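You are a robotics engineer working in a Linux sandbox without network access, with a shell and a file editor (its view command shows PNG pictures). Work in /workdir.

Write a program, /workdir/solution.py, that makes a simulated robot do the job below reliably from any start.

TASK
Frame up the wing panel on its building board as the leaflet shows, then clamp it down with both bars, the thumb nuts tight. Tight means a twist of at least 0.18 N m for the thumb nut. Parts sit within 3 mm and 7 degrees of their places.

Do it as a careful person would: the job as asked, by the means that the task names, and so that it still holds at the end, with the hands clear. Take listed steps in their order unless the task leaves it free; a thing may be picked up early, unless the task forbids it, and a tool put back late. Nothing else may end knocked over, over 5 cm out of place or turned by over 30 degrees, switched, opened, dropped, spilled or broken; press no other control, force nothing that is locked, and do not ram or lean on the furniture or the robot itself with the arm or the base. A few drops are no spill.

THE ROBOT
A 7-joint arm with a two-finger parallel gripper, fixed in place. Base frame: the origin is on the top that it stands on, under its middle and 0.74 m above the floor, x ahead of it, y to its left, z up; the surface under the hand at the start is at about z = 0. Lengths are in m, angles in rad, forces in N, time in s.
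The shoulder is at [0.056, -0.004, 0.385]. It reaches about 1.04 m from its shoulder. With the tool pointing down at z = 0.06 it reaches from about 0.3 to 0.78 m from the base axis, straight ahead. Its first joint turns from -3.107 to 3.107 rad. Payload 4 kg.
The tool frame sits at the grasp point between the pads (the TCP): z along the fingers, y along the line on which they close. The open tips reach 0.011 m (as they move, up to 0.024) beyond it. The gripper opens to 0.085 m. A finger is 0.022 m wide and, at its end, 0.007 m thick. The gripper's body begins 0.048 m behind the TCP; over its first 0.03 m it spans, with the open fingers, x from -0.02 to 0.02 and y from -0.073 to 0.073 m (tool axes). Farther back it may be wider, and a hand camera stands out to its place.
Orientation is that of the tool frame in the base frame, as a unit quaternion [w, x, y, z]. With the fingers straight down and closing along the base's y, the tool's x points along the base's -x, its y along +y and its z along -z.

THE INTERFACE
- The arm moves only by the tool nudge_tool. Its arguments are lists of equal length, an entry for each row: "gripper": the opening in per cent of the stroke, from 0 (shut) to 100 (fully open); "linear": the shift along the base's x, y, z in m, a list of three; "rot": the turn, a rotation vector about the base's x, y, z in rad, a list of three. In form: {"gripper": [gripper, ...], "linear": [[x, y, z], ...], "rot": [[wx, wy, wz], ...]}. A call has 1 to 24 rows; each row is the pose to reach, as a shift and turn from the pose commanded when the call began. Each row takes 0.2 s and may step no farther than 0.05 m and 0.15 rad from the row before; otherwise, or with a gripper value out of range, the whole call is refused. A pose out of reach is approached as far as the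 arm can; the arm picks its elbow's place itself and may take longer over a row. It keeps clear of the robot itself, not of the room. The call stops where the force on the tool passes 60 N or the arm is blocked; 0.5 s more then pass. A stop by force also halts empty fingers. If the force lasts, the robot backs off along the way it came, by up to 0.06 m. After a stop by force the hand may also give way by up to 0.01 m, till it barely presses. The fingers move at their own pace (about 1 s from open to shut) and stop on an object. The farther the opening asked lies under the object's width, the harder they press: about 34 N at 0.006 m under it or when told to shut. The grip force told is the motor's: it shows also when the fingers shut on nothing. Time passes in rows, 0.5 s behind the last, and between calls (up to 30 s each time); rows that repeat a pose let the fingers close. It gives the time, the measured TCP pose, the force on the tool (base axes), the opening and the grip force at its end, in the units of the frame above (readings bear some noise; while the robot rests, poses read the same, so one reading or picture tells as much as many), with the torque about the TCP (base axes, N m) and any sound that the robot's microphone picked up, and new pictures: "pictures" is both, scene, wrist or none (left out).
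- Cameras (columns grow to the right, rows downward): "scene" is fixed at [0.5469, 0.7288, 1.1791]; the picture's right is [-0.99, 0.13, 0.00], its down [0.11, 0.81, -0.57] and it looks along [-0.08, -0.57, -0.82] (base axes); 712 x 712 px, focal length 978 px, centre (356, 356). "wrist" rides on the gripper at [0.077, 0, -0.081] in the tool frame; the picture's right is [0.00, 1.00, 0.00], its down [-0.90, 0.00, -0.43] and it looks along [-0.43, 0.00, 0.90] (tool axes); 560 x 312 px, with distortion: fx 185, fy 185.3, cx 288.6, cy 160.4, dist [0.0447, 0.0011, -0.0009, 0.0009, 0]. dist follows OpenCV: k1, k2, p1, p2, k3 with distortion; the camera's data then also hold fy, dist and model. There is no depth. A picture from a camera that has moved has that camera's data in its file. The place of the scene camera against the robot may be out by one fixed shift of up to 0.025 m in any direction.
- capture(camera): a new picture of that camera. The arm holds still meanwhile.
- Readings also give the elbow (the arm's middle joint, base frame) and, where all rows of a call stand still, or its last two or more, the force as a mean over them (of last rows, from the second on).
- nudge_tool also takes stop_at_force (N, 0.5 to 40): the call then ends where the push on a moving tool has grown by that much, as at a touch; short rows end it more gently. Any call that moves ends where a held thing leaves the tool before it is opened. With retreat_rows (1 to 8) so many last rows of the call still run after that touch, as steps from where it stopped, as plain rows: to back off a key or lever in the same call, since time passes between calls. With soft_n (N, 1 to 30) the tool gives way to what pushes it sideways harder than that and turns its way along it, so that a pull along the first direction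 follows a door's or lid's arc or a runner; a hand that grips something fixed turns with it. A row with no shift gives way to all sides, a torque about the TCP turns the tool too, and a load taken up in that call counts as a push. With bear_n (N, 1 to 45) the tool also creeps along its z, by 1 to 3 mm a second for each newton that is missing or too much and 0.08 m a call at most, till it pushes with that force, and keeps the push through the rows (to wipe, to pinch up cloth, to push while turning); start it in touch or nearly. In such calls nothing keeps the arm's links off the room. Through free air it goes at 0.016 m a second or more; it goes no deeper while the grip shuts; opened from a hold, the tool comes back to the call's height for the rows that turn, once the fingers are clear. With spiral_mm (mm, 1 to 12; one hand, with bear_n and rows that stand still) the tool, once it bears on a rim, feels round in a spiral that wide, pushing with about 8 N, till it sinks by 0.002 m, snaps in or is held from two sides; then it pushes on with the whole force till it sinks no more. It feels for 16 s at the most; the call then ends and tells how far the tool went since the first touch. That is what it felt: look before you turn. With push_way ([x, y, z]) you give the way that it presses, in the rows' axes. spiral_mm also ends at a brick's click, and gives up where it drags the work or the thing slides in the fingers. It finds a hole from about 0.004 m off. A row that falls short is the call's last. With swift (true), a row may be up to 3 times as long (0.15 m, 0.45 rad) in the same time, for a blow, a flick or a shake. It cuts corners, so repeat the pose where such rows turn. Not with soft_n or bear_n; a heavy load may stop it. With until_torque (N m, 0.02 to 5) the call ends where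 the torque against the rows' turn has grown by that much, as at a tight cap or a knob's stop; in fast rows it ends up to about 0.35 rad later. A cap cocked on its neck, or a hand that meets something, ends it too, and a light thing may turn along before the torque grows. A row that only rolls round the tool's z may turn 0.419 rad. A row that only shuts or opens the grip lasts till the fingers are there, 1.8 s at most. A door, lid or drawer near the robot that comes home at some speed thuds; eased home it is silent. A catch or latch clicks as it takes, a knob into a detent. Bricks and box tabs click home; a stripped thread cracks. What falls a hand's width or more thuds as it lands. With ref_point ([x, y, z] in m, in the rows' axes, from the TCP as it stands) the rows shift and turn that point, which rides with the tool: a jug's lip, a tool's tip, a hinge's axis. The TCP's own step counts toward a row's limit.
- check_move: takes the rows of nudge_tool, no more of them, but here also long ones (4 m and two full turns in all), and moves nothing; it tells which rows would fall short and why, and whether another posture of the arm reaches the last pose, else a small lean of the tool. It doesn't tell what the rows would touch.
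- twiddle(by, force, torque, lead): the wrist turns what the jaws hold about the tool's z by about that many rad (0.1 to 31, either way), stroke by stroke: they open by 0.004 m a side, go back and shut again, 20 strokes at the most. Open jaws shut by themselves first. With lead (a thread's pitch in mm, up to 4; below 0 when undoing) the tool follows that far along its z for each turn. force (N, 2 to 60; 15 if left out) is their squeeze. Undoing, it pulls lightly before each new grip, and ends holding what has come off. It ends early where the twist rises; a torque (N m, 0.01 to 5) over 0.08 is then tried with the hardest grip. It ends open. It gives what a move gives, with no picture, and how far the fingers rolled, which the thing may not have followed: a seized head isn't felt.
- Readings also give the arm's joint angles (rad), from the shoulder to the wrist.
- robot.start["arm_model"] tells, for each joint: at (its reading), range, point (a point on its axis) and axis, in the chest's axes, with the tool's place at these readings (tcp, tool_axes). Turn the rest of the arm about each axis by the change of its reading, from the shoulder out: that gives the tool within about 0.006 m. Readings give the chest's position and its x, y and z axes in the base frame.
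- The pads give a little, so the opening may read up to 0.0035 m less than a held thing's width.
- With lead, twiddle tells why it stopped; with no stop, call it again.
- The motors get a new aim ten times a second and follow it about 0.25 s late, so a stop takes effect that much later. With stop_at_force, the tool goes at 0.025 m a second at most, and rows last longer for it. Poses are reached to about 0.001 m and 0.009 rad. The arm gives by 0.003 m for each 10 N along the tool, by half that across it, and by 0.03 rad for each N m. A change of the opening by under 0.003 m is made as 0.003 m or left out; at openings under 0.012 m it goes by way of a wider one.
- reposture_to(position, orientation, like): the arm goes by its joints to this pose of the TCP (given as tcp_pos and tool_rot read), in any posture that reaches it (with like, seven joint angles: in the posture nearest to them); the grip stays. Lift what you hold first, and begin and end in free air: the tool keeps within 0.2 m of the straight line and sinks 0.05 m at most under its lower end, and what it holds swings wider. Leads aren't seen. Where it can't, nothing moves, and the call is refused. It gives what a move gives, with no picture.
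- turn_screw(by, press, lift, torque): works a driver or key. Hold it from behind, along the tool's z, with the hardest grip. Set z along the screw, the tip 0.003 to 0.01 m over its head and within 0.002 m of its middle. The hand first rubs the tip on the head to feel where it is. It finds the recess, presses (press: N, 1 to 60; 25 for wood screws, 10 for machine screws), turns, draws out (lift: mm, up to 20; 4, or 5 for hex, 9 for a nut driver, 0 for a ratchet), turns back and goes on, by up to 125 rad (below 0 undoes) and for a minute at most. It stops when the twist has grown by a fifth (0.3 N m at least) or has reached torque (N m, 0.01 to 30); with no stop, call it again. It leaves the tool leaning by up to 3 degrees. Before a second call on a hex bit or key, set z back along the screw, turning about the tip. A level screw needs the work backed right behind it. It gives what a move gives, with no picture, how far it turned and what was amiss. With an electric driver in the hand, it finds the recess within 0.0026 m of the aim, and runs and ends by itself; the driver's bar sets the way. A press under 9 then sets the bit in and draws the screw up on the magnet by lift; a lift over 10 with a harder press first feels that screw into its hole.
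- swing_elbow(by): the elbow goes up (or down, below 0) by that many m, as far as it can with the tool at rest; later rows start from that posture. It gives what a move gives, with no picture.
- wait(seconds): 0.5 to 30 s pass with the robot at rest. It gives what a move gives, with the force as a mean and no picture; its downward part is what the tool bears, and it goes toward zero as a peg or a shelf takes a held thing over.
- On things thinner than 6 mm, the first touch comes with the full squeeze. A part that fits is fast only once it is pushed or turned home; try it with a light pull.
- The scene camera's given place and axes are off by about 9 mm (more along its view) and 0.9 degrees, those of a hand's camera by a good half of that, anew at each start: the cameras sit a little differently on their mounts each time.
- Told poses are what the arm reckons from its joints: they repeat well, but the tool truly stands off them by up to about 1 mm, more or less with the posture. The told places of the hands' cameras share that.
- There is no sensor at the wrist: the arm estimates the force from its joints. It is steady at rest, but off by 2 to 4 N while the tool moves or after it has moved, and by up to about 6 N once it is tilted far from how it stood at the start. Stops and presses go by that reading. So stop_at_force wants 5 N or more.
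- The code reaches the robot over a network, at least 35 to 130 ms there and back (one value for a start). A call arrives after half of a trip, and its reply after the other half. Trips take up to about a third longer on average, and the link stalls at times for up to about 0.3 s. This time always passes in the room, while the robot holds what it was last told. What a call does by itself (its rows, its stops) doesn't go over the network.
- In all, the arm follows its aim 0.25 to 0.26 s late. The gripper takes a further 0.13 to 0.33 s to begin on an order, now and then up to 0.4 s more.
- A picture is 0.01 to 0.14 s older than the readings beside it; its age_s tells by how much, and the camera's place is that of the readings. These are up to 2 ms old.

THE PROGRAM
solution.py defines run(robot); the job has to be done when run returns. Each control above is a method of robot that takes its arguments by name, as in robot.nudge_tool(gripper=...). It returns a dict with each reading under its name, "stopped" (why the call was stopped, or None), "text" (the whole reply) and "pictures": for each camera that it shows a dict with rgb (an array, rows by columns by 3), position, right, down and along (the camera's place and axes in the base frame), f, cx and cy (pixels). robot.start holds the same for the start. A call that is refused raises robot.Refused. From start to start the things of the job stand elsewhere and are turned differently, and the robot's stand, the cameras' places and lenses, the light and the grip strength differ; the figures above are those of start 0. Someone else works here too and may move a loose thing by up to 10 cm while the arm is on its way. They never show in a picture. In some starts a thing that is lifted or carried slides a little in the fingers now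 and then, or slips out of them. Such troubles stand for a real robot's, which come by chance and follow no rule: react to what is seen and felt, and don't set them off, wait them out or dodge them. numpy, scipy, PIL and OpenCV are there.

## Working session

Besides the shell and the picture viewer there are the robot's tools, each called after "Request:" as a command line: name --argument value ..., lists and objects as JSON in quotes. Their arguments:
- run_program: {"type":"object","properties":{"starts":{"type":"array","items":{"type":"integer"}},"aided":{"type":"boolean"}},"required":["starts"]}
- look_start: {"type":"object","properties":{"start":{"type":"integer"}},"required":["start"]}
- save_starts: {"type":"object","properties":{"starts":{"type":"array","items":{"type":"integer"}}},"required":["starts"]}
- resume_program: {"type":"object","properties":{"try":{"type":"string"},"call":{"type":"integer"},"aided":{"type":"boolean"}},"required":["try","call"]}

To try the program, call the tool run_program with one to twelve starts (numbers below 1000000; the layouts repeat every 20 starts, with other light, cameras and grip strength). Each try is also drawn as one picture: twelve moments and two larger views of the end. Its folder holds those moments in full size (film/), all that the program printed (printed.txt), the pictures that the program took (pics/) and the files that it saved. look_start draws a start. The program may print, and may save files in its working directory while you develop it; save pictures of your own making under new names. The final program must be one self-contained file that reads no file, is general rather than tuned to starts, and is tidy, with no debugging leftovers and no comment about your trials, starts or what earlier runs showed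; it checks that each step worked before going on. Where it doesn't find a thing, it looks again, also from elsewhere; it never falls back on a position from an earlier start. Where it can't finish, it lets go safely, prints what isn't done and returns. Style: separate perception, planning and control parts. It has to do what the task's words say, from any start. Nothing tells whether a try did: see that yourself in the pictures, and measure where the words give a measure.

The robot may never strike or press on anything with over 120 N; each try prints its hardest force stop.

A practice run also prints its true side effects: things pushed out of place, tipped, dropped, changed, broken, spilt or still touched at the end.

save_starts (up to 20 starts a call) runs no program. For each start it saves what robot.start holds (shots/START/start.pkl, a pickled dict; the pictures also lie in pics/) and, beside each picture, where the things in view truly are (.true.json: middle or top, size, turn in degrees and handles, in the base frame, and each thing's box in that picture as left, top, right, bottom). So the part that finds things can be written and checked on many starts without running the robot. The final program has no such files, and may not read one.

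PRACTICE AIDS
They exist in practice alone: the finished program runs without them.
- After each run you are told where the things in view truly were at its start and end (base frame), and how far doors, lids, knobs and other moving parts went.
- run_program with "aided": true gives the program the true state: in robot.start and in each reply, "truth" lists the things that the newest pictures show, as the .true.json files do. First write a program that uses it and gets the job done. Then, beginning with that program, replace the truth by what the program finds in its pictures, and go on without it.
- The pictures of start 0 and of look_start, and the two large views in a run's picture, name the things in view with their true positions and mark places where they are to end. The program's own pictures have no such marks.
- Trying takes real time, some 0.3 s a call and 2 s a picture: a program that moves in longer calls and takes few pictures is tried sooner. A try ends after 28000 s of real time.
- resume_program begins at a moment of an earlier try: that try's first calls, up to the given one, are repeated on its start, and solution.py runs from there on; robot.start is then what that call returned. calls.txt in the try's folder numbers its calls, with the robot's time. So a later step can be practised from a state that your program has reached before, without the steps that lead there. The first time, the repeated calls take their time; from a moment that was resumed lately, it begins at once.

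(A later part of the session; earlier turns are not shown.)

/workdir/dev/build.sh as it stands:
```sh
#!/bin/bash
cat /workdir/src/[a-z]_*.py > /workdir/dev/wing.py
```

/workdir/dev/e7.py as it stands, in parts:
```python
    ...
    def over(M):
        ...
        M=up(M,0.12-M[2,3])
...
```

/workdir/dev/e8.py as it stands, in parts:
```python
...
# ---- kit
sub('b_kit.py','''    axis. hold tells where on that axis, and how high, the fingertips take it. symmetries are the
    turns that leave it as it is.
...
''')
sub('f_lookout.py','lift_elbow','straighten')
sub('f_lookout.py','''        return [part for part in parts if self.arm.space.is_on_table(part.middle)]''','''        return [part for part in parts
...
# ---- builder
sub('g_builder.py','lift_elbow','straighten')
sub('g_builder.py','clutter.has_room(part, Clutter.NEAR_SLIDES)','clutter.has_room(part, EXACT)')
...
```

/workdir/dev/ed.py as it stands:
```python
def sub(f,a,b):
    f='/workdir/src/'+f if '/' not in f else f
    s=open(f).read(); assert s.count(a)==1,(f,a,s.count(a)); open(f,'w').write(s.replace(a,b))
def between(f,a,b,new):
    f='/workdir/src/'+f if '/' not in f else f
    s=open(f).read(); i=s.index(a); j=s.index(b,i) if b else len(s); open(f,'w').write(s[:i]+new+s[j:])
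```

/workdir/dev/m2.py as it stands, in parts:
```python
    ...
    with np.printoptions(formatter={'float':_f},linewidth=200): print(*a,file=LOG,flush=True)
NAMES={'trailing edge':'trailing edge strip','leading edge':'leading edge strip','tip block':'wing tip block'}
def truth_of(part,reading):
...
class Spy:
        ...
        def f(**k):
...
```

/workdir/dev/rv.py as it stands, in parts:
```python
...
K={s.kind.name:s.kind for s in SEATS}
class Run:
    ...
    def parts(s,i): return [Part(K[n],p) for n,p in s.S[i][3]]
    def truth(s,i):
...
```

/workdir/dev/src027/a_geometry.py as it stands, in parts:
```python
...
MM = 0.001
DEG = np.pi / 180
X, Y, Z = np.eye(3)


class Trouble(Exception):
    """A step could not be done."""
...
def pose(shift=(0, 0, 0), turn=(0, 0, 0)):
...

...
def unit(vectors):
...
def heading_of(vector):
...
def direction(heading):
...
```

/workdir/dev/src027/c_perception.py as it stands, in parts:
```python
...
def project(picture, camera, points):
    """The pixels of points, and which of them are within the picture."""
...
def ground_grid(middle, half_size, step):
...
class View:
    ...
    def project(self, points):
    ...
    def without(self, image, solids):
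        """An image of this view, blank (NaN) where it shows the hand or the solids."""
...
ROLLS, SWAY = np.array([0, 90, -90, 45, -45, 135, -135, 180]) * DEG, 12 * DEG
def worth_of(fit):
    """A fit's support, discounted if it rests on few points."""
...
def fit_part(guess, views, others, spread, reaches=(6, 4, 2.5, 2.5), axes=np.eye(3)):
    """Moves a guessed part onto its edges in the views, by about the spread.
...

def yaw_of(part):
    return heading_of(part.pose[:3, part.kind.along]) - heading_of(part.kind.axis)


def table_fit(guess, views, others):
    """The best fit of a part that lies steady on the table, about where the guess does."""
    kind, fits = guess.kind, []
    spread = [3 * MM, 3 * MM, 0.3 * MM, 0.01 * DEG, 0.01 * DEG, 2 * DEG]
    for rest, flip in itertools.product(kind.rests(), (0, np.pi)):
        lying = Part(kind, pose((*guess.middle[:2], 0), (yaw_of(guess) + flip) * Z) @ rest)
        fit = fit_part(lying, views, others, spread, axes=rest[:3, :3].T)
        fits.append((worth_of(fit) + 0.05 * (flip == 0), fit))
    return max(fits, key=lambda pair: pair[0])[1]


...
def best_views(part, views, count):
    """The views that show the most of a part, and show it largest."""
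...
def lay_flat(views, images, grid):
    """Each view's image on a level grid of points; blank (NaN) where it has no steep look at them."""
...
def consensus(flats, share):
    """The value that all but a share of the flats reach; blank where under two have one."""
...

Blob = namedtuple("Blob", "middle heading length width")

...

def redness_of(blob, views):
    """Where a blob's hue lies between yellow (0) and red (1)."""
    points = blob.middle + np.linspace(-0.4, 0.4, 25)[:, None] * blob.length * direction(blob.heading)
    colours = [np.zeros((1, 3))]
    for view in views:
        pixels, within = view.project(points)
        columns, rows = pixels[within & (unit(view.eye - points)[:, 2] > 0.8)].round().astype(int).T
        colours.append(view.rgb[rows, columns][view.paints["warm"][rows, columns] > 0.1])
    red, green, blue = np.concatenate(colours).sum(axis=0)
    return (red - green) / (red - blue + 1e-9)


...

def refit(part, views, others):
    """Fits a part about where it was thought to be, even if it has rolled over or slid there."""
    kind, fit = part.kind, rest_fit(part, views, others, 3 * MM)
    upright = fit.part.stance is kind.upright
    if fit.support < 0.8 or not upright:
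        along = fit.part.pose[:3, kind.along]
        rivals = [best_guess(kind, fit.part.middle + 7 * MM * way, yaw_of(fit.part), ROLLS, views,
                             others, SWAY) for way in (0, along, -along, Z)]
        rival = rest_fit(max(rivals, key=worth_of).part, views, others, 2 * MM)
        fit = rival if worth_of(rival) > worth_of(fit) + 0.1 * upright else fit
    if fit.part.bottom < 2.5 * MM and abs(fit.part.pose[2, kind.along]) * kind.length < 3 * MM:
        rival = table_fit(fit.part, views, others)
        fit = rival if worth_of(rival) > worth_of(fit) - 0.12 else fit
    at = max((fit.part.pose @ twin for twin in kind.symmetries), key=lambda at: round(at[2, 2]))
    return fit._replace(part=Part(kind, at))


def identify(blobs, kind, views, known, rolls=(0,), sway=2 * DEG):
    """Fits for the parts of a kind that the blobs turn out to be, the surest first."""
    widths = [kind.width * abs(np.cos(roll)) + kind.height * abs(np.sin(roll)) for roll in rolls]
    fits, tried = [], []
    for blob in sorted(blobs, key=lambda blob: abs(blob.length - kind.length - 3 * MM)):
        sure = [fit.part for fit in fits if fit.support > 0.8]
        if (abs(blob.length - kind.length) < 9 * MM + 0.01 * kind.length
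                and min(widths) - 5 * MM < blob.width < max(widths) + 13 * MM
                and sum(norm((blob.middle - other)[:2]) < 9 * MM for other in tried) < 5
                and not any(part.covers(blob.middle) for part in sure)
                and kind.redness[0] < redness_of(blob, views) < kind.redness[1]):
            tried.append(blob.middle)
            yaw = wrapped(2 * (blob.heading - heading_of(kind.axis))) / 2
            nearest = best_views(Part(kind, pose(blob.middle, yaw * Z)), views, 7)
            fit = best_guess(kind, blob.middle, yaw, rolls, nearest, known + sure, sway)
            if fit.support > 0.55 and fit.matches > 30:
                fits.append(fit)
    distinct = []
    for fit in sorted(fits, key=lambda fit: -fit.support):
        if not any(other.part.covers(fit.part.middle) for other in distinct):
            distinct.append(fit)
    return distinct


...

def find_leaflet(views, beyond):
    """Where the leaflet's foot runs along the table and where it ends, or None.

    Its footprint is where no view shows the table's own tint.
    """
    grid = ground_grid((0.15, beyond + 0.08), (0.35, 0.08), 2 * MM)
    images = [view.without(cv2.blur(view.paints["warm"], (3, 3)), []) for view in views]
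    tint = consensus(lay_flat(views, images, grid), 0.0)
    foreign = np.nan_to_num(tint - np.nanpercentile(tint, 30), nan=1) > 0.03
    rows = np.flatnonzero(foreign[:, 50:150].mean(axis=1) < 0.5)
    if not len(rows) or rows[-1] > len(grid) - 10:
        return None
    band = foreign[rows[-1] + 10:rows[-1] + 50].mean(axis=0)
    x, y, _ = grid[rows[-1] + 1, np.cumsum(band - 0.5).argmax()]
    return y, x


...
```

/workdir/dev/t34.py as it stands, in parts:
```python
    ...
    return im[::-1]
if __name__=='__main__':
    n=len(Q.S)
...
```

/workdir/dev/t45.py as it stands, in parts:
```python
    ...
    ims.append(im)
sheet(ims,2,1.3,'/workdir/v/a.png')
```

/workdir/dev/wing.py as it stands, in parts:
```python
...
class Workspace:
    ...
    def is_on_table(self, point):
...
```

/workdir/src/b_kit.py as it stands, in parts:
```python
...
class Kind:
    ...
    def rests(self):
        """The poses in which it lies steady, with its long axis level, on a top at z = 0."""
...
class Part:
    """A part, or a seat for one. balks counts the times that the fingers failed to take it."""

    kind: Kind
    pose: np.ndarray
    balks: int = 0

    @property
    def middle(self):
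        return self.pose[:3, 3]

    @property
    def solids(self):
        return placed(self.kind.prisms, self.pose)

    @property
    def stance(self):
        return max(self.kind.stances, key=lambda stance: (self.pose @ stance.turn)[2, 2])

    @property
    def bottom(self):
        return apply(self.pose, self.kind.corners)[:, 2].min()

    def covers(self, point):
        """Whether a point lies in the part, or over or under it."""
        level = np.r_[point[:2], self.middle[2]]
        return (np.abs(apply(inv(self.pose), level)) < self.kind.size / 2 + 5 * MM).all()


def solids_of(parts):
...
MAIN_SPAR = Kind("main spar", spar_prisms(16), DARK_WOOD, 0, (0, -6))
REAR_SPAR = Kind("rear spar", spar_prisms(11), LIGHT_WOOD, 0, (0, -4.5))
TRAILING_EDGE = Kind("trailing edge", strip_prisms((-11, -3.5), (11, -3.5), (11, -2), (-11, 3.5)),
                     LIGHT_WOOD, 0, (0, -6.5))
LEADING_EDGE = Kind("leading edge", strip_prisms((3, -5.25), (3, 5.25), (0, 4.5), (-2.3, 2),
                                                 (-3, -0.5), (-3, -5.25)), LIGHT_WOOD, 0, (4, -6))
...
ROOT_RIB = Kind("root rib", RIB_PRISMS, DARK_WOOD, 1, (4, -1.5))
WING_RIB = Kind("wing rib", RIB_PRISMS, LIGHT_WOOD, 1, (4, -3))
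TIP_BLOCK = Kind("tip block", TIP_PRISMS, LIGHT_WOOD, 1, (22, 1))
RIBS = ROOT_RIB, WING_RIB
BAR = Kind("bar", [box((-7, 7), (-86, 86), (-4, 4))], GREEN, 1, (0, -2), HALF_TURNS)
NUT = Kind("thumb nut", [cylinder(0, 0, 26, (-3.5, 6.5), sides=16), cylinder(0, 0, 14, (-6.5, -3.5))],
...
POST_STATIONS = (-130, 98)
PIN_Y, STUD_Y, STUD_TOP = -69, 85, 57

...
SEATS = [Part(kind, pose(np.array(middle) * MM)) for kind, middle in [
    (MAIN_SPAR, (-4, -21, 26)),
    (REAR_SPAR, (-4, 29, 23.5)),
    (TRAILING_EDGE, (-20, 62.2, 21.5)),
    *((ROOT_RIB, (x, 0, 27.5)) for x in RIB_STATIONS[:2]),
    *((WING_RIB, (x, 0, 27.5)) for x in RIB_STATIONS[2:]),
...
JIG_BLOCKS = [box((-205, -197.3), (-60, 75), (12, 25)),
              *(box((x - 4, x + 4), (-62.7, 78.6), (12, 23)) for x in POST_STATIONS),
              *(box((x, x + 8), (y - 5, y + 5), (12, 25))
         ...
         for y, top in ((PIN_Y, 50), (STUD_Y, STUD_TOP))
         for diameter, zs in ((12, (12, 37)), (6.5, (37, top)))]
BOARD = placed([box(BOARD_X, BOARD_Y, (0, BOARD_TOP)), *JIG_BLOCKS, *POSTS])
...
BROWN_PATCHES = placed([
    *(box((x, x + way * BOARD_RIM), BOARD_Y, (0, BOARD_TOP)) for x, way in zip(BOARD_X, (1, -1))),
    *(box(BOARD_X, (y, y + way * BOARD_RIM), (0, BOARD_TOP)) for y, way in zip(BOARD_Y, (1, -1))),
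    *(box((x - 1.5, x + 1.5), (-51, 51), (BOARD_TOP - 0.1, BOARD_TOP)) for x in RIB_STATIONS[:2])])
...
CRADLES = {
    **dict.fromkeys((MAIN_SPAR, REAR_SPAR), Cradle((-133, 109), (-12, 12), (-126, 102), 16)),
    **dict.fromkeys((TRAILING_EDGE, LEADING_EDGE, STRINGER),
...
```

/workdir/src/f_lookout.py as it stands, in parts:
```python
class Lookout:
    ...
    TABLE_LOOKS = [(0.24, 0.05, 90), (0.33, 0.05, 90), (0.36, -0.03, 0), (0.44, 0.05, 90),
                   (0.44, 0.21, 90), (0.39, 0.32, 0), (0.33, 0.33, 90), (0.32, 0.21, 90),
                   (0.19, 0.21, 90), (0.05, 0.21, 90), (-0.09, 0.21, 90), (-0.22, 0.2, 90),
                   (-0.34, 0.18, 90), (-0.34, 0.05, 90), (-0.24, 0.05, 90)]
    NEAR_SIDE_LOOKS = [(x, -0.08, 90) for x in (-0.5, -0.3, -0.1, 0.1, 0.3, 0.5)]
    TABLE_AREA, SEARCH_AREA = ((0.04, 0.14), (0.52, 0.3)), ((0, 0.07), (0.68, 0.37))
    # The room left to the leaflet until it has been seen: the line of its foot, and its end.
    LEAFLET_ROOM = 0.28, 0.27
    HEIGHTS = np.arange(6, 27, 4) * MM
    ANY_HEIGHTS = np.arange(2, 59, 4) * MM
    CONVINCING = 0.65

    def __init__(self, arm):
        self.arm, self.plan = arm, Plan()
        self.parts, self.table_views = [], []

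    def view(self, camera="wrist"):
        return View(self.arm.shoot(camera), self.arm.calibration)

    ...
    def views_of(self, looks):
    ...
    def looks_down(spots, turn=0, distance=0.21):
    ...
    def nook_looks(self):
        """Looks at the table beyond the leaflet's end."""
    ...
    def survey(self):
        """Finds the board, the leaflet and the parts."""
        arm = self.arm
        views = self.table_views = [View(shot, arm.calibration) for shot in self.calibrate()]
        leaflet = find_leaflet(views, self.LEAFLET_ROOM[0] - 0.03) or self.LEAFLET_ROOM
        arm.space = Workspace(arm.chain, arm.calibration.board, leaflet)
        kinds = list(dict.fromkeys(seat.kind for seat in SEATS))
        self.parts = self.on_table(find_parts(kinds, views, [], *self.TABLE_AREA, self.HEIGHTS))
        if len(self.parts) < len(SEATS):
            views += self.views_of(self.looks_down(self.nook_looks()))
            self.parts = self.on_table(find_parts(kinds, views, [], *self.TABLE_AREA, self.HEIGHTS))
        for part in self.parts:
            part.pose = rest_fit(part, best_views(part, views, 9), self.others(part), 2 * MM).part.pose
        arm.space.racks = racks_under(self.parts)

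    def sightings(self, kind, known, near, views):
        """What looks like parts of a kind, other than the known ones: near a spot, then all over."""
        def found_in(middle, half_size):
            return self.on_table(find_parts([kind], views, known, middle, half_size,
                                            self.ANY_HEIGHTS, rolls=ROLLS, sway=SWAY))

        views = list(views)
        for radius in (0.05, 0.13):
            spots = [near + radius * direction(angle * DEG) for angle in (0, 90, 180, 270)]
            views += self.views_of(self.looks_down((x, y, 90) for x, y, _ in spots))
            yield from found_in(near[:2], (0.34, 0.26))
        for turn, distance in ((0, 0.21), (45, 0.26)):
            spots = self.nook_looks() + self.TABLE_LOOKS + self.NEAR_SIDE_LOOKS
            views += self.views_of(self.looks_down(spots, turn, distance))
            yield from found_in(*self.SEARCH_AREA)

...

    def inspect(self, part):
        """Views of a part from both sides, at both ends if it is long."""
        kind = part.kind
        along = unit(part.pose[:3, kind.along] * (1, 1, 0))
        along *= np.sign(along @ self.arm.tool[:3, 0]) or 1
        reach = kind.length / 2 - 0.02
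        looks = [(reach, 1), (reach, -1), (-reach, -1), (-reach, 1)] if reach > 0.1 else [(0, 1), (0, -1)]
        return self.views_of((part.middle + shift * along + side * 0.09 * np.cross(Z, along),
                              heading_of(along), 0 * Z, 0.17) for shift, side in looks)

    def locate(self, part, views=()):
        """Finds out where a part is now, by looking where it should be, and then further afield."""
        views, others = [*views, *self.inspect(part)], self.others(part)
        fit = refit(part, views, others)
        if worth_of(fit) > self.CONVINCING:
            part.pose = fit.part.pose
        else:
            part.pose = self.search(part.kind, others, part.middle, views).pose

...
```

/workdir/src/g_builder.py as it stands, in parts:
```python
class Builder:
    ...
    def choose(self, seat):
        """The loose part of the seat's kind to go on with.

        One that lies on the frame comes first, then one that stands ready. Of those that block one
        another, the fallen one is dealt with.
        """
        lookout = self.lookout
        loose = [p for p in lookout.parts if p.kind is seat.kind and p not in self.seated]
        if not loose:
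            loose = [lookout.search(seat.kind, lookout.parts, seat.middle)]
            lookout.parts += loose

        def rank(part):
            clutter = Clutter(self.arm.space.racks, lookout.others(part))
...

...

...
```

```bash
cd /workdir/dev; cp -r ../src src028; cat > e9.py <<'E'
from ed import *
# ---------- perception
between('c_perception.py','Blob = namedtuple','def redness_of','''def painted(views, paint, known, grid, heights):
    """How strongly most views show a paint on a grid at each height; blank (NaN) where hidden."""
    images = [view.without(view.paints[paint], BROWN_PATCHES + solids_of(known)) for view in views]
    return np.array([consensus(lay_flat(views, images, grid + height * Z), 0.25)
                     for height in heights])


Blob = namedtuple("Blob", "middle axis length width")


def find_blobs(views, paint, middle, half_size):
    """Level patches of a paint, at the heights where parts are laid out."""
    step, heights = 1.5 * MM, np.arange(6, 27, 4) * MM
    grid, blobs = ground_grid(middle, half_size, step), []
    for height, level in zip(heights, painted(views, paint, [], grid, heights)):
        for least in (0.035, 0.07, 0.14):
            contours, _ = cv2.findContours(np.uint8(level > least), cv2.RETR_EXTERNAL,
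                                           cv2.CHAIN_APPROX_NONE)
            for centre, sides, angle in map(cv2.minAreaRect, contours):
                blobs.append(Blob(grid[0, 0] + (*np.multiply(centre, step), height),
                                  direction((angle + 90 * (sides[1] > sides[0])) * DEG),
                                  (max(sides) + 1) * step, (min(sides) + 1) * step))
    return [blob for blob in blobs if blob.length > 0.015]


def find_streaks(kind, views, known, middle, half_size):
    """Straight runs of a kind's paint and length, sloping or partly hidden; the plainest first."""
    cell, girth = np.array([2, 2, 4]) * MM, max(kind.width, kind.height)
    grid = ground_grid(middle, half_size, cell[0])
    corner = grid[0, 0] + cell[2] / 2 * Z
    paint = painted(views, kind.paint, known, grid, corner[2] + cell[2] * np.arange(15))
    size = int((girth + 16 * MM) / cell[0])
    narrow = ndimage.white_tophat(np.clip(np.nan_to_num(paint), 0, 0.25), (1, size, size))
    evidence = ndimage.gaussian_filter(narrow - 0.04 * np.isfinite(paint),
                                       (0.7, *(girth / 5 / cell[:2])))
    count = int(kind.length / (3 * MM))
    reach = np.arange(-count, count + 1) * 3 * MM
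    axes = np.array([unit(direction(yaw) + rise * MM / max(kind.length, 0.1) * Z)
                     for yaw in np.arange(0, np.pi, 5 * MM / kind.length) for rise in range(-48, 49, 8)])
    tops = np.argwhere((evidence > 0.015) & (evidence == ndimage.maximum_filter(evidence, (5, 7, 7))))
    streaks = []
    for top in tops[np.argsort(-evidence[tuple(tops.T)])][:120]:
        seed = corner + top[::-1] * cell
        if not any(Part(kind, aligned(kind, blob.middle, blob.axis)).covers(seed) for _, blob in streaks):
            cells = (seed - corner + axes[:, None] * reach[:, None]) / cell
            sums = ndimage.map_coordinates(evidence, cells.T[::-1], order=1, mode="nearest").cumsum(axis=0)
            runs = sums[count:] - sums[:-count]
            first, way = np.unravel_index(runs.argmax(), runs.shape)
            centre = seed + (reach[first] + (count + 1) * 1.5 * MM) * axes[way]
            streaks.append((runs.max() / count, Blob(centre, axes[way], kind.length, girth)))
    return [blob for score, blob in sorted(streaks, key=lambda pair: -pair[0]) if score > 0.01]


''')
between('c_perception.py','def redness_of','def refit','''def has_colour(kind, blob, views):
    """Whether a blob's hue, between yellow (0) and red (1), is that of a kind."""
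    points = blob.middle + np.linspace(-0.4, 0.4, 25)[:, None] * blob.length * blob.axis
    colours = [np.zeros((1, 3))]
    for view in views:
        pixels, within = view.project(points)
        columns, rows = pixels[within & (unit(view.eye - points)[:, 2] > 0.8)].round().astype(int).T
        colours.append(view.rgb[rows, columns][view.paints["warm"][rows, columns] > 0.1])
    red, green, blue = np.concatenate(colours).sum(axis=0)
    return kind.redness[0] < (red - green) / (red - blue + 1e-9) < kind.redness[1]


def best_guess(kind, middle, axis, views, others, rolls=ROLLS, sway=SWAY):
    """The best fit of a part at any of the rolls, along an axis or (if clearly better) against it."""
    spread = [6 * MM] * 3 + [sway, sway, 4 * DEG]
    guesses, fits = [], []
    for roll, way in itertools.product(rolls, (1, -1)):
        guess = aligned(kind, middle, way * axis) @ pose(turn=roll * kind.axis)
        if not any(np.allclose(guess, old @ twin) for old in guesses for twin in kind.symmetries):
            guesses.append(guess)
            fit = fit_part(Part(kind, guess), views, others, spread)
            fits.append((worth_of(fit) + 0.06 * way + 0.03 * (roll == 0), fit))
    return max(fits, key=lambda pair: pair[0])[1]


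def fit_blob(kind, blob, likely_axis, views, others, **freedom):
    """The best fit of a part to a blob, in the views that show it best."""
    axis = blob.axis * (1 if blob.axis @ likely_axis > 0 else -1)
    nearest = best_views(Part(kind, aligned(kind, blob.middle, axis)), views, 7)
    return best_guess(kind, blob.middle, axis, nearest, others, **freedom)


''')
sub('c_perception.py','''        along = fit.part.pose[:3, kind.along]
        rivals = [best_guess(kind, fit.part.middle + 7 * MM * way, yaw_of(fit.part), ROLLS, views,
                             others, SWAY) for way in (0, along, -along, Z)]
''','''        rivals = [best_guess(kind, fit.part.middle + 7 * MM * way, fit.part.axis, views, others)
                  for way in (0, fit.part.axis, -fit.part.axis, Z)]
''')
sub('c_perception.py','abs(fit.part.pose[2, kind.along])','abs(fit.part.axis[2])')
between('c_perception.py','def identify','def find_leaflet','''def identify(blobs, kind, views, known):
    """The upright parts of a kind that the blobs turn out to be."""
    fits, tried = [], []
    for blob in sorted(blobs, key=lambda blob: abs(blob.length - kind.length - 3 * MM)):
        sure = [fit.part for fit in fits if fit.support > 0.8]
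        if (abs(blob.length - kind.length) < 9 * MM + 0.01 * kind.length
                and -5 * MM < blob.width - kind.width < 13 * MM
                and sum(norm((blob.middle - other)[:2]) < 9 * MM for other in tried) < 5
                and not any(part.covers(blob.middle) for part in known + sure)
                and has_colour(kind, blob, views)):
            tried.append(blob.middle)
            fit = fit_blob(kind, blob, kind.axis, views, known + sure, rolls=[0], sway=2 * DEG)
            if fit.support > 0.55 and fit.matches > 30:
                fits.append(fit)
    distinct = []
    for fit in sorted(fits, key=lambda fit: -fit.support):
        if not any(other.covers(fit.part.middle) for other in distinct):
            distinct.append(fit.part)
    return distinct


def find_kit(views, middle, half_size):
    """The parts that the views show laid out in an area."""
    kinds = sorted(dict.fromkeys(seat.kind for seat in SEATS), key=lambda kind: -kind.length)
    found = []
    for paint in ("green", "warm"):
        blobs = find_blobs(views, paint, middle, half_size)
        for kind in kinds:
            found += identify(blobs, kind, views, found) if kind.paint == paint else []
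    return found


def find_strays(lost, views, known, middle, half_size):
    """Parts like a lost one that the views show in an area, however they lie."""
    kind = lost.kind
    streaks = (blob for blob in find_streaks(kind, views, known, middle, half_size)
               if has_colour(kind, blob, views))
    for blob in itertools.islice(streaks, 5):
        fit = fit_blob(kind, blob, lost.axis, views, known)
        if fit.support > 0.45 and fit.matches > 20:
            yield fit.part


''')
between('c_perception.py','def yaw_of','def table_fit','''def aligned(kind, middle, axis):
    """The pose of a part with its long axis in a direction, and with no roll about that."""
    return (pose(middle, (heading_of(axis) - heading_of(kind.axis)) * Z)
            @ pose(turn=np.arcsin(axis[2]) * np.cross(kind.axis, Z)))


''')
sub('c_perception.py','''    for rest, flip in itertools.product(kind.rests(), (0, np.pi)):
        lying = Part(kind, pose((*guess.middle[:2], 0), (yaw_of(guess) + flip) * Z) @ rest)
''','''    for rest, way in itertools.product(kind.rests(), (1, -1)):
        lying = Part(kind, aligned(kind, guess.middle * FLAT, way * guess.axis * FLAT) @ rest)
''')
sub('c_perception.py','0.05 * (flip == 0), fit','0.025 * way, fit')
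sub('a_geometry.py','X, Y, Z = np.eye(3)\n','X, Y, Z = np.eye(3)\nFLAT = X + Y\n')
sub('b_kit.py','''    @property
    def solids(self):''','''    @property
    def axis(self):
        return self.pose[:3, self.kind.along]

    @property
    def solids(self):''')
sub('b_kit.py','RIBS = ROOT_RIB, WING_RIB\n','SPARS, RIBS = (MAIN_SPAR, REAR_SPAR), (ROOT_RIB, WING_RIB)\n')
sub('b_kit.py','dict.fromkeys((MAIN_SPAR, REAR_SPAR),','dict.fromkeys(SPARS,')
sub('b_kit.py','PIN_Y, STUD_Y, STUD_TOP = -69, 85, 57','PIN_Y, STUD_Y, STUD_TOP, COLLAR_WIDTH, COMB_TOP = -69, 85, 57, 12, 23')
sub('b_kit.py','(-62.7, 78.6), (12, 23))','(-62.7, 78.6), (12, COMB_TOP))')
sub('b_kit.py','((12, (12, 37)), (6.5','((COLLAR_WIDTH, (12, 37)), (6.5')
# ---------- lookout
sub('f_lookout.py','''    HEIGHTS = np.arange(6, 27, 4) * MM
    ANY_HEIGHTS = np.arange(2, 59, 4) * MM
''','')
between('f_lookout.py','        kinds = list(dict','        for part in self.parts:\n            part.pose = rest_fit','''        self.parts = list(filter(self.is_real, find_kit(views, *self.TABLE_AREA)))
        if len(self.parts) < len(SEATS):
            views += self.views_of(self.looks_down(self.nook_looks()))
            self.parts = list(filter(self.is_real, find_kit(views, *self.TABLE_AREA)))
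''')
between('f_lookout.py','    def sightings','    def inspect','''    def sightings(self, lost, known, views):
        """What looks like a lost part, other than the known ones: near its last place, then all over."""
        views, near = list(views), lost.middle
        for radius in (0.05, 0.13):
            spots = [near + radius * direction(angle * DEG) for angle in (0, 90, 180, 270)]
            views += self.views_of(self.looks_down((x, y, 90) for x, y, _ in spots))
            yield from find_strays(lost, views, known, near[:2], (0.34, 0.26))
        for turn, distance in ((0, 0.21), (45, 0.26)):
            spots = self.nook_looks() + self.TABLE_LOOKS + self.NEAR_SIDE_LOOKS
            views += self.views_of(self.looks_down(spots, turn, distance))
            yield from find_strays(lost, views, known, *self.SEARCH_AREA)

    def search(self, lost, known, views=()):
        """Finds a part like a lost one that is not among the known ones."""
        for sighting in filter(self.is_real, self.sightings(lost, known, views)):
            fit = refit(sighting, self.inspect(sighting), known)
            if worth_of(fit) > self.CONVINCING:
                return fit.part
        raise Trouble(f"no {lost.kind.name} was found")

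    def is_real(self, part):
        """Whether a part is on the table, and not a picture in the leaflet."""
        return self.arm.space.is_on_table(part.middle) and part.bottom > -5 * MM

''')
sub('f_lookout.py','along = unit(part.pose[:3, kind.along] * (1, 1, 0))','along = unit(part.axis * FLAT)')
sub('f_lookout.py','self.search(part.kind, others, part.middle, views)','self.search(part, others, views)')
sub('g_builder.py','lookout.search(seat.kind, lookout.parts, seat.middle)','lookout.search(seat, lookout.parts)')
E
python e9.py; bash build.sh; cat > t50.py <<'E'
# replay recorded searches with the streak finder
from rv import *
import re,glob,time,sys
N={'trailing edge':'trailing edge strip','leading edge':'leading edge strip','tip block':'wing tip block','bar':'clamp bar'}
def cases(name):
    L=open(f'/workdir/runs/{name}/log.txt').read().split('\n'); kind=None; last=-99
    for l in L:
        m=re.match(r'\d+ ([a-z ]+?) +call',l)
        if m: kind=K[m.group(1)]
        m=re.match(r'   fit locate #(\d+) ([\d.]+) (\d+) \[([^\]]*)\]',l)
        if m:
            k=int(m.group(1)); bad=float(m.group(2))*min(int(m.group(3))/25,1)<0.65
            if bad and last!=1: yield kind,k,np.array(m.group(4).split(),float)
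            last=1 if bad else 0
        elif 'grasp' in l or re.match(r'\d',l): last=0
if __name__=='__main__':
  for name in sys.argv[1:]:
    only=None
    if ':' in name: name,only=name.split(':')
    name=name.replace('_','_start'); R=Run(name)
    for kind,k,t in cases(name):
        if k+4>=len(R.S) or only and int(only)!=k: continue
        P=R.parts(k); lost=min((p for p in P if p.kind is kind),key=lambda p:norm(p.middle-t[:3]/1000)); known=[p for p in P if p is not lost]
        V=[R.view(i) for i in range(k-(4 if kind.length>0.25 else 2),k+5)]
        T=[x for i in range(k,min(k+12,len(R.S))) if R.S[i][2] and R.S[i][0]==R.S[k][0] and i<k+7 for x in R.truth(i) if x[0]==N.get(kind.name,kind.name) and min([norm(x[1]/1000-p.middle) for p in known if p.kind is kind]+[1])>0.004]
        t0=time.time(); out='none'; n=0
        for s in find_strays(lost,V,known,lost.middle[:2],(0.34,0.26)):
            n+=1; f=refit(s,best_views(s,V,6),known)
            out='%d: %.2f %d %s st%d'%(n,f.support,f.matches,np.round(f.part.middle*1000),[s is f.part.stance for s in kind.stances].index(True))
            if T: x=min(T,key=lambda x:norm(x[1]/1000-f.part.middle)); out+=' err %.1f tilt %.0f/%.0f'%(norm(x[1]-f.part.middle*1000),np.degrees(np.arccos(np.clip(f.part.pose[2,2],-1,1))),x[3])
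            if worth_of(f)>0.65: break
        print(name,k,kind.name,'|',out,'| true',(np.round(T[0][1]),T[0][3]) if T and ('err' not in out or norm(x[1]-f.part.middle*1000)>3) else '','%.0fs'%(time.time()-t0),flush=True); R._v={}
E
python t50.py 028_17 028_0 023_0 023_1 023_2 023_3 023_10 023_11 2>&1 | cut -c1-170
```

```text
028_start17 40 main spar | 1: 0.94 390 [131. -58.  17.] st1 err 0.3 tilt 90/100 | true  5s
028_start17 104 wing rib | 2: 0.49 109 [ 271. -368.    2.] st3 err 198.7 tilt 90/94 | true (array([ 197., -184.,    7.]), 94) 10s
028_start0 44 wing rib | 1: 0.89 349 [-160. -124.    8.] st3 err 0.8 tilt 90/92 | true  4s
028_start0 58 wing rib | 1: 0.89 394 [356. 143.  15.] st0 err 0.8 tilt 0/0 | true  1s
028_start0 76 wing rib | 1: 0.96 427 [427. 183.   2.] st1 err 0.7 tilt 90/90 | true  4s
028_start0 102 wing rib | 1: 0.96 386 [388. 205.   5.] st3 err 0.6 tilt 90/89 | true  4s
023_start10 49 leading edge | 1: 0.96 326 [-119. -169.    3.] st3 err 0.4 tilt 106/107 | true  8s
023_start10 62 leading edge | 3: 0.99 324 [-119. -167.    3.] st3 err 0.5 tilt 90/90 | true  14s
023_start10 75 leading edge | 1: 0.96 325 [-119. -169.    2.] st3 err 1.3 tilt 90/107 | true  7s
```

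```bash
cd /workdir/dev; (python t50.py 022_4 022_5 022_6 022_7 022_8 022_10 > /tmp/a.txt 2>&1 &  python t50.py 022_11 022_12 022_13 022_15 022_16 022_19 > /tmp/b.txt 2>&1; wait); cat /tmp/a.txt /tmp/b.txt | cut -c1-170; head -5 ../runs/022_start4/log.txt; grep -c SEARCH ../runs/02[2-7]*/log.txt | sed 's/..\/runs\///; s/\/log.txt//' | tr '\n' ' '
```

```text
022_start4 40 main spar | 1: 0.89 583 [ -4. 173.  20.] st0 err 1.0 tilt 0/0 | true  3s
022_start4 70 root rib | 1: 0.89 361 [-271.   34.   18.] st0 err 0.8 tilt 0/0 | true  1s
022_start4 100 wing rib | 1: 0.87 247 [144.  20.  39.] st0 err 0.7 tilt 6/6 | true  1s
022_start4 160 wing rib | 1: 0.87 248 [144.  20.  40.] st0 err 0.5 tilt 6/6 | true  1s
022_start4 220 wing rib | 1: 0.86 245 [144.  20.  40.] st0 err 0.5 tilt 6/6 | true  1s
022_start4 280 wing rib | 1: 0.83 236 [144.  20.  39.] st0 err 0.7 tilt 6/6 | true  1s
022_start4 340 wing rib | 1: 0.87 246 [144.  20.  40.] st0 err 0.4 tilt 6/6 | true  1s
022_start4 400 wing rib | 1: 0.87 247 [144.  20.  40.] st0 err 0.6 tilt 6/6 | true  1s
022_start4 462 leading edge | 1: 0.95 484 [-13. 150.  17.] st0 err 0.8 tilt 0/0 | true  4s
022_start4 482 top stringer | 1: 0.99 403 [-21. 217.  16.] st0 err 0.5 tilt 0/0 | true  4s
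022_start4 573 tip block | 1: 0.91 360 [194.   6.  27.] st0 err 1.2 tilt 19/19 | true  1s
022_start4 694 thumb nut | 1: 0.97 195 [270. 260.   6.] st2 | true  1s
022_start5 34 main spar | 1: 0.96 396 [ -2. 124.   1.] st3 err 0.9 tilt 90/90 | true  5s
022_start5 60 rear spar | 1: 0.88 466 [ -2. 107.   6.] st0 err 0.2 tilt 0/0 | true  2s
022_start6 40 rear spar | 1: 0.89 474 [ -5. 195.  18.] st0 err 0.4 tilt 0/0 | true  3s
022_start6 60 trailing edge | 1: 1.00 476 [-20. 126.   2.] st2 err 0.9 tilt 166/166 | true  2s
022_start7 102 leading edge | 1: 0.95 403 [-20. 127.   6.] st0 err 1.0 tilt 0/0 | true  2s
022_start7 203 bar | 1: 0.97 527 [-315.  144.   17.] st0 | true  1s
022_start7 223 thumb nut | 1: 0.71 162 [447. -20.   7.] st0 | true  3s
022_start7 238 thumb nut | 1: 0.89 203 [448. -20.   9.] st0 | true  1s
022_start8 34 main spar | none | true (array([-3., 39., 31.]), 0) 1s
022_start8 82 rear spar | 1: 0.92 489 [ -5. 133.   6.] st0 err 0.9 tilt 0/0 | true  2s
022_start10 34 main spar | 1: 0.94 427 [ -7. 120.   1.] st1 err 0.8 tilt 90/90 | true  5s
022_start11 40 rear spar | 1: 0.94 478 [ -4. 195.  18.] st0 err 0.3 tilt 0/0 | true  3s
022_start11 64 root rib | 1: 0.95 222 [-251.   23.   23.] st0 err 1.3 tilt 0/0 | true  1s
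022_start11 74 root rib | 1: 0.96 216 [-257.   23.   16.] st1 err 0.2 tilt 90/90 | true  4s
022_start11 84 root rib | 1: 0.88 369 [-325.   31.   18.] st0 err 0.5 tilt 0/0 | true  1s
022_start11 120 root rib | 1: 0.81 343 [-182. -150.    1.] st3 err 1.5 tilt 90/90 | true  4s
022_start11 142 root rib | 1: 0.96 419 [-204. -171.    0.] st3 err 1.6 tilt 90/90 | true  4s
022_start11 152 root rib | 1: 0.96 395 [-358. -160.    1.] st1 err 1.1 tilt 90/90 | true  4s
022_start11 162 root rib | 1: 0.95 423 [-475. -192.    1.] st3 err 0.9 tilt 90/90 | true  4s
022_start11 177 wing rib | none | true (array([-193., -216.,    2.]), 90) 0s
022_start11 249 wing rib | 1: 0.85 256 [62. 10. 40.] st0 err 0.5 tilt 6/6 | true  1s
022_start11 309 wing rib | 1: 0.82 249 [62. 10. 41.] st0 err 0.3 tilt 6/6 | true  1s
022_start11 369 wing rib | 1: 0.86 261 [62. 10. 41.] st0 err 0.4 tilt 6/6 | true  1s
022_start11 429 wing rib | 1: 0.86 260 [62. 10. 40.] st0 err 1.0 tilt 6/6 | true  1s
022_start11 489 wing rib | 1: 0.85 261 [62. 10. 41.] st0 err 0.2 tilt 6/6 | true  1s
022_start11 551 leading edge | 1: 0.86 220 [-20.  15.  48.] st0 err 0.9 tilt 3/16 | true  2s
022_start11 613 top stringer | 1: 0.98 293 [-33. 119.  25.] st0 err 0.5 tilt 2/15 | true  4s
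022_start11 674 bar | 1: 0.95 379 [-185.   69.   25.] st0 | true  1s
022_start11 734 bar | 1: 0.96 353 [-185.   69.   24.] st0 | true  1s
022_start11 794 thumb nut | 1: 0.69 158 [ 10. 132.   7.] st0 | true  2s
022_start11 810 thumb nut | 1: 0.74 54 [ 10. 132.  11.] st0 | true  2s
022_start11 819 thumb nut | 2: 0.65 36 [-98.  52.  37.] st3 | true  4s
022_start11 832 thumb nut | 2: 0.71 52 [-98.  55.  36.] st3 | true  3s
022_start11 874 thumb nut | 2: 0.58 26 [-100.   54.   20.] st3 | true  3s
022_start12 40 rear spar | 1: 0.93 445 [ -6. 195.  19.] st0 err 1.6 tilt 0/0 | true  3s
022_start12 79 root rib | 1: 0.93 117 [-176.   18.   31.] st3 err 1.2 tilt 90/90 | true  3s
022_start12 220 wing rib | 1: 0.95 408 [305.  31.  15.] st1 err 0.7 tilt 90/90 | true  4s
022_start12 242 leading edge | none | true (array([-13.,  95.,  17.]), 0) 1s
022_start12 386 tip block | 1: 0.98 386 [256.  64.  19.] st0 err 0.6 tilt 8/9 | true  1s
022_start12 425 bar | 1: 0.95 448 [-249. -159.    4.] st0 | true  1s
022_start12 463 bar | 1: 0.92 478 [-122. -116.    4.] st0 | true  1s
022_start13 58 trailing edge | 1: 0.98 452 [-19. 239.  19.] st0 err 0.5 tilt 17/17 | true  2s
022_start13 86 trailing edge | 1: 0.99 285 [-21. 233.  17.] st2 err 3.2 tilt 166/0 | true (array([-20., 233.,  20.]), 0) 4s
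022_start15 40 rear spar | 1: 0.89 412 [ -2. 195.  18.] st0 err 0.5 tilt 0/0 | true  3s
022_start15 104 wing rib | 3: 0.91 389 [352.  30.  18.] st0 err 0.9 tilt 0/0 | true  7s
022_start15 126 leading edge | 1: 0.98 160 [-20.  51.  29.] st1 err 1.0 tilt 108/104 | true  4s
022_start15 261 bar | 1: 0.89 453 [-301.  102.    7.] st3 | true  2s
022_start15 276 bar | 1: 0.92 442 [-277.   17.   22.] st3 | true  1s
022_start16 80 wing rib | 1: 0.87 374 [298.  32.  18.] st0 err 0.6 tilt 0/0 | true  1s
022_start16 111 wing rib | 1: 0.88 272 [155.   2.  34.] st0 err 0.3 tilt 0/1 | true  1s
022_start16 179 top stringer | 1: 0.99 405 [-21. 150.  16.] st0 err 0.6 tilt 0/0 | true  2s
022_start16 285 bar | 1: 0.88 367 [17.  9. 40.] st0 | true  1s
022_start16 345 thumb nut | 1: 0.89 208 [326. 164.  15.] st0 | true  1s
022_start16 360 thumb nut | 1: 0.79 127 [278. 146.  14.] st0 | true  2s
022_start16 369 thumb nut | 1: 0.89 175 [278. 146.  16.] st2 | true  2s
022_start16 383 thumb nut | 1: 0.88 198 [-332.  -90.    7.] st0 | true  1s
022_start19 50 root rib | 1: 0.92 359 [-221.   14.    1.] st3 err 0.9 tilt 90/90 | true  4s
found 20 leaflet [292.0 240.0] board [-0.8 0.1 0.5 0.0 0.0 0.0]
0 main spar call 67 t 116.1
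   grasp [-3.9 173.1 19.9] [0.0 -0.0 18.1 -180.0 -0.0 0.0 10.0]
   fit pick #29 0.57 56 [-0.0 -0.1 -0.0 0.0 -0.0 -0.1] true-est [-0.3 0.1 0.1] yaw 0.1 tilt 0.0
   settled [0.2 -0.5 -0.1 0.1 0.1 0.0]
022_start10:1 022_start11:14 022_start12:5 022_start13:2 022_start15:4 022_start16:6 022_start19:1 022_start4:5 022_start5:2 022_start6:2 022_start7:4 022_start8:2 023_start0:0 023_start1:0 023_start10:3 023_start11:0 023_start2:0 023_start3:0 024_start0:8 024_start1:3 024_start10:4 024_start2:4 024_start3:4 024_start4:1 024_start5:4 024_start7:3 025_start0:0 025_start2:0 025_start3:0 025_start5:1 026_start0:6 026_start3:0 026_start5:2 026_start6:2 027_start0:3 027_start1:5 027_start10:4 027_start4:2 027_start5:4 027_start6:2 
```

```bash
cd /workdir/dev; cat > t51.py <<'E'
from t50 import *
ims=[]
for a in sys.argv[1:]:
    name,only=a.split(':'); name=name.replace('_','_start'); R=Run(name)
    for kind,k,t in cases(name):
        if int(only)!=k: continue
        P=R.parts(k); lost=min((p for p in P if p.kind is kind),key=lambda p:norm(p.middle-t[:3]/1000)); known=[p for p in P if p is not lost]
        V=[R.view(i) for i in range(k-(4 if kind.length>0.25 else 2),k+5)]
        print(a,lost.middle)
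        for b in find_streaks(kind,V,known,lost.middle[:2],(0.34,0.26))[:5]:
            f=fit_blob(kind,b,lost.axis,V,known)
            print(b.middle*1000,b.axis,has_colour(kind,b,V),'%.2f %d'%(f.support,f.matches),f.part.middle*1000)
        g=ground_grid(lost.middle[:2],(0.3,0.16),2*MM); p=painted(V,kind.paint,known,g,np.arange(2,59,4)*MM)
        m=np.nan_to_num(p,nan=-1).max(axis=0); im=np.dstack([np.clip(m*900+40,0,255)]*3).astype(np.uint8); im[m<-0.9]=(0,0,120)
        ims.append(cv2.resize(im[::-1],None,fx=2,fy=2,interpolation=cv2.INTER_NEAREST)); ims.append(cv2.resize(V[-1].picture['rgb'],(600,320)))
cv2.imwrite('/workdir/v/a.png',np.vstack([np.hstack([cv2.resize(x,(600,320)) for x in ims[i:i+2]]) for i in range(0,len(ims),2)])[...,::-1])
E
python t51.py 022_8:34 022_12:242 028_17:104
```

```text
022_8:34 [-0.   -0.02  0.08]
022_12:242 [-0.02  0.05  0.08]
[-183.03 -117.02   47.36] [ 0.04  0.99 -0.13] False 0.06 11 [-180.76 -116.81   50.68]
028_17:104 [ 0.19 -0.17  0.01]
[ 156.08 -134.9     1.7 ] [-0.26  0.87  0.43] False 0.64 249 [ 154.63 -130.69   10.28]
[ 154.33 -133.69   -4.52] [-0.26  0.87  0.43] False 0.68 258 [ 155.6  -129.17   12.5 ]
[122.03 -33.68  15.26] [-0.4   0.84 -0.37] False 0.71 84 [116.87 -29.13  13.66]
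[116.75 -33.46 -15.24] [-0.3   0.85 -0.43] False 0.65 28 [109.88 -32.48  -5.14]
[ 164.07 -156.33   10.14] [-0.28  0.95  0.15] False 0.60 263 [ 164.07 -154.55    8.59]
```

View /workdir/v/a.png

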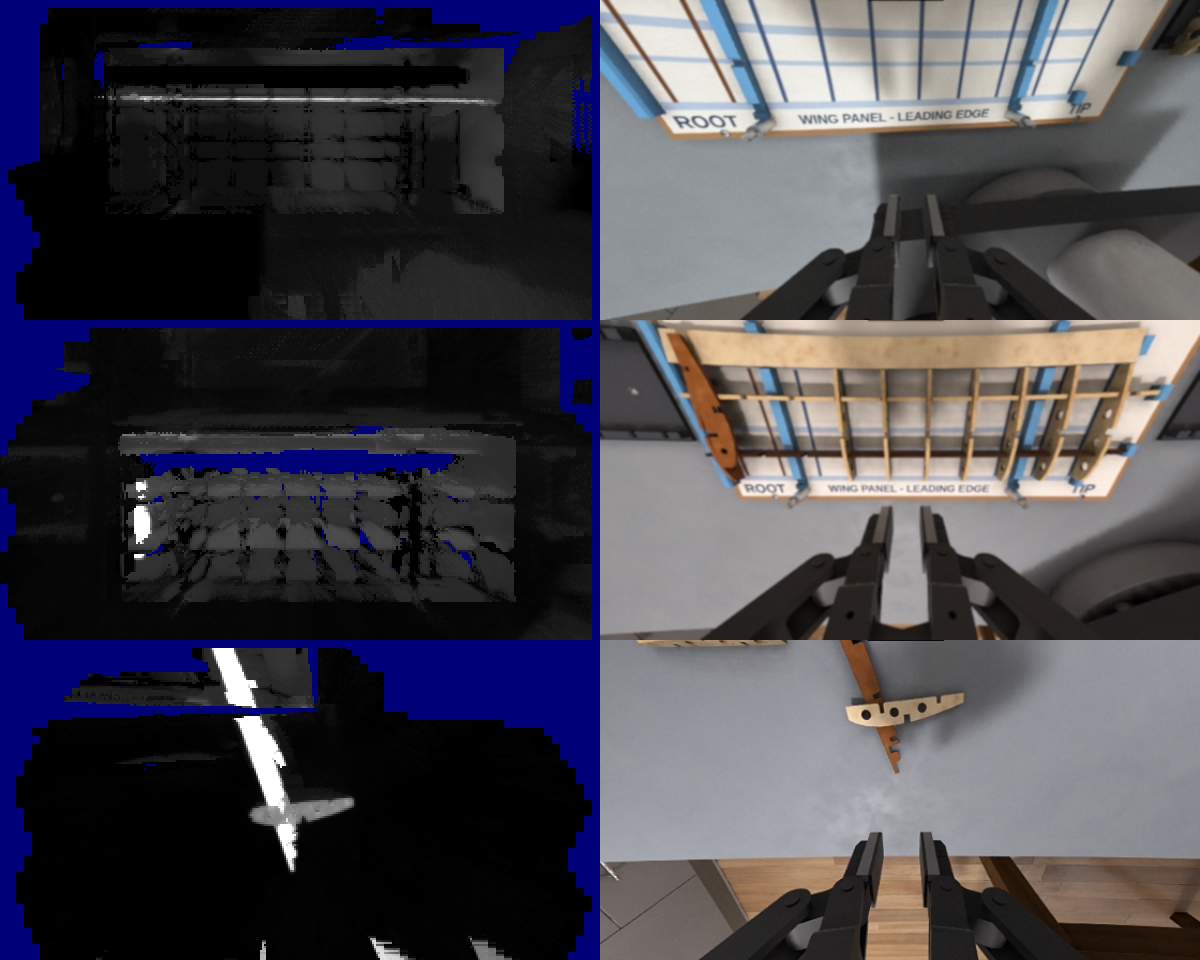

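```bash
cd /workdir/dev; python - <<'E'
from ed import *
between('c_perception.py','    narrow = ndimage','    count = int(kind.length','''    narrow = np.minimum(ndimage.white_tophat(np.fmax(paint, 0), (1, size, size)), 0.12)
    blur = (kind.width + kind.height) / 12 / cell[0]
    evidence = ndimage.gaussian_filter(narrow - 0.012 * np.isfinite(paint), (0.6, blur, blur))
''')
sub('c_perception.py','(evidence > 0.015)','(evidence > 0.01)')
sub('c_perception.py','if score > 0.01]','if score > 0.005]')
E
bash build.sh; python t51.py 022_8:34 022_12:242 028_17:104 022_11:819;  (python t50.py 022_4 022_5 022_6 022_7 022_8 022_10 024_0 024_1 024_10 024_2 024_3 > /tmp/a.txt 2>&1 &  python t50.py 022_12 022_13 022_15 022_16 022_19 024_4 024_5 024_7 027_0 027_1 027_10 027_4 027_5 027_6 > /tmp/b.txt 2>&1; wait); cat /tmp/a.txt /tmp/b.txt | wc -l;  cat /tmp/a.txt /tmp/b.txt | grep -v "| 1: \(0.[89]\|1.0\).*| true  " | cut -c1-170
```

```text
022_8:34 [-0.   -0.02  0.08]
[-1.23 39.94 30.  ] [1. 0. 0.] True 0.91 430 [-3.16 39.6  31.18]
022_12:242 [-0.02  0.05  0.08]
[-13.58  37.07   7.15] [-1.    0.02  0.09] True 0.42 24 [-12.64  33.74   1.17]
[-13.46  37.75  13.36] [-1.    0.02  0.07] True 0.21 33 [-13.03  32.09   5.92]
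[ 4.12 36.38 10.  ] [1. 0. 0.] True 0.27 26 [ 4.12 35.85  9.99]
[-14.88 -15.62   2.  ] [1. 0. 0.] True 0.00 0 [-14.88 -15.62   2.  ]
[-21.89  91.99   2.  ] [1.   0.01 0.  ] True 0.00 0 [-21.89  91.99   2.  ]
028_17:104 [ 0.19 -0.17  0.01]
[ 153.98 -136.21  -19.08] [-0.3   0.85  0.43] False 0.58 241 [ 157.22 -138.57    9.18]
[ 154.23 -132.66   -4.86] [-0.34  0.84 -0.43] False 0.69 261 [ 155.26 -128.61   12.5 ]
[122.12 -33.86  14.81] [-0.38  0.82 -0.43] False 0.64 115 [128.81 -47.31  18.5 ]
[120.04 -33.6   -0.52] [-0.34  0.84 -0.43] False 1.00 62 [113.08 -31.8   12.16]
[ 161.44 -154.52    2.  ] [-0.33  0.94  0.  ] False 0.60 265 [ 163.08 -151.26    8.94]
022_11:819 [-0.16  0.04  0.03]
[ 14.5  133.14   1.35] [ 0.83  0.34 -0.43] False 0.67 74 [  9.92 131.76   7.13]
[-170.1    42.62   34.65] [ 0.9   0.   -0.43] True 0.53 84 [-167.48   41.5    38.11]
[-128.1    40.62    2.65] [ 0.9   0.   -0.43] True 0.71 32 [-134.28   42.31   18.  ]
[-40.59 114.34  26.  ] [0.92 0.38 0.  ] False 0.30 39 [-36.3  120.2   17.38]
[-179.67   41.22   32.13] [0.97 0.19 0.16] True 0.56 83 [-183.76   39.52   35.42]
85
022_start7 223 thumb nut | 1: 0.71 162 [447. -20.   7.] st0 | true  3s
024_start1 54 leading edge | none | true (array([-397., -248.,  360.]), 6) 6s
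024_start10 65 wing rib | 3: 0.97 429 [  10. -145.    2.] st1 err 0.3 tilt 90/90 | true  13s
024_start10 75 wing rib | none | true (array([   1., -145.,    2.]), 90) 3s
024_start10 85 wing rib | 1: 0.49 119 [ -21. -368.    2.] st1 err 224.2 tilt 90/90 | true (array([  -6., -144.,    2.]), 90) 7s
024_start2 43 wing rib | none | true (array([-129., -173.,    2.]), 90) 3s
024_start2 53 wing rib | none | true (array([-131., -175.,    2.]), 90) 2s
024_start2 63 wing rib | none | true (array([-132., -176.,    2.]), 90) 1s
024_start2 73 wing rib | none | true (array([-134., -176.,    2.]), 90) 1s
022_start12 242 leading edge | none | true (array([-13.,  95.,  17.]), 0) 6s
022_start13 86 trailing edge | 1: 0.99 285 [-21. 233.  17.] st2 err 3.3 tilt 166/0 | true (array([-20., 233.,  20.]), 0) 6s
022_start16 360 thumb nut | 1: 0.79 126 [278. 146.  14.] st0 | true  2s
022_start16 369 thumb nut | 1: 0.75 143 [279. 147.  13.] st0 | true  2s
024_start5 44 wing rib | none | true (array([-158., -145.,    2.]), 90) 3s
024_start5 54 wing rib | none | true (array([-161., -145.,    2.]), 90) 3s
024_start5 64 wing rib | 1: 0.48 118 [-186. -360.    9.] st0 err 215.5 tilt 0/90 | true (array([-163., -146.,    2.]), 90) 7s
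024_start5 74 wing rib | 2: 0.49 131 [-142. -360.    9.] st0 err 216.6 tilt 0/90 | true (array([-168., -145.,    2.]), 90) 10s
024_start7 58 leading edge | none | true (array([-531.,   -8.,    3.]), 90) 8s
024_start7 164 wing rib | none | true (array([-266., -143.,    2.]), 90) 2s
Traceback (most recent call last):
  File "/workdir/dev/t50.py", line 23, in <module>
    P=R.parts(k); lost=min((p for p in P if p.kind is kind),key=lambda p:norm(p.middle-t[:3]/1000)); known=[p for p in P if p is not lost]
                       ~~~^^^^^^^^^^^^^^^^^^^^^^^^^^^^^^^^^^^^^^^^^^^^^^^^^^^^^^^^^^^^^^^^^^^^^^^^^
ValueError: min() iterable argument is empty
```

```bash
cd /workdir/dev; python t51.py 024_2:53 024_5:44 024_7:164
```

```text
024_2:53 [-0.13 -0.17  0.04]
[-124.7  -384.04   57.19] [-0.09  0.9   0.43] True 0.00 0 [-124.7  -384.04   57.19]
[-122.04 -391.72   43.26] [-0.05  0.99  0.15] True 0.01 3 [-121.83 -391.51   43.18]
[-125.85 -391.32   43.26] [-0.14  0.98  0.15] False 0.01 2 [-125.9  -390.95   43.09]
024_5:44 [-0.15 -0.14  0.04]
[-184.07 -352.28   39.84] [-0.86  0.46  0.23] True 0.16 36 [-177.48 -345.54   37.89]
[-181.53 -345.04   41.21] [-0.93  0.29  0.23] True 0.17 38 [-179.1  -338.24   47.92]
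[-181.48 -351.46   38.88] [-0.93  0.34  0.15] True 0.21 45 [-172.74 -333.82   56.11]
[-147.   -375.23   36.57] [-0.23  0.93  0.3 ] True 0.09 28 [-148.96 -373.04   32.35]
024_7:164 [-0.26 -0.14  0.04]
[-257.   -386.97   42.  ] [-0.05  1.    0.  ] True 0.03 5 [-257.55 -386.26   38.35]
[-248.54 -376.13   42.1 ] [-0.33  0.92  0.23] True 0.00 0 [-248.54 -376.13   42.1 ]
[-243.69 -377.08   42.1 ] [-0.23  0.94  0.23] True 0.01 2 [-244.28 -374.62   39.58]
```

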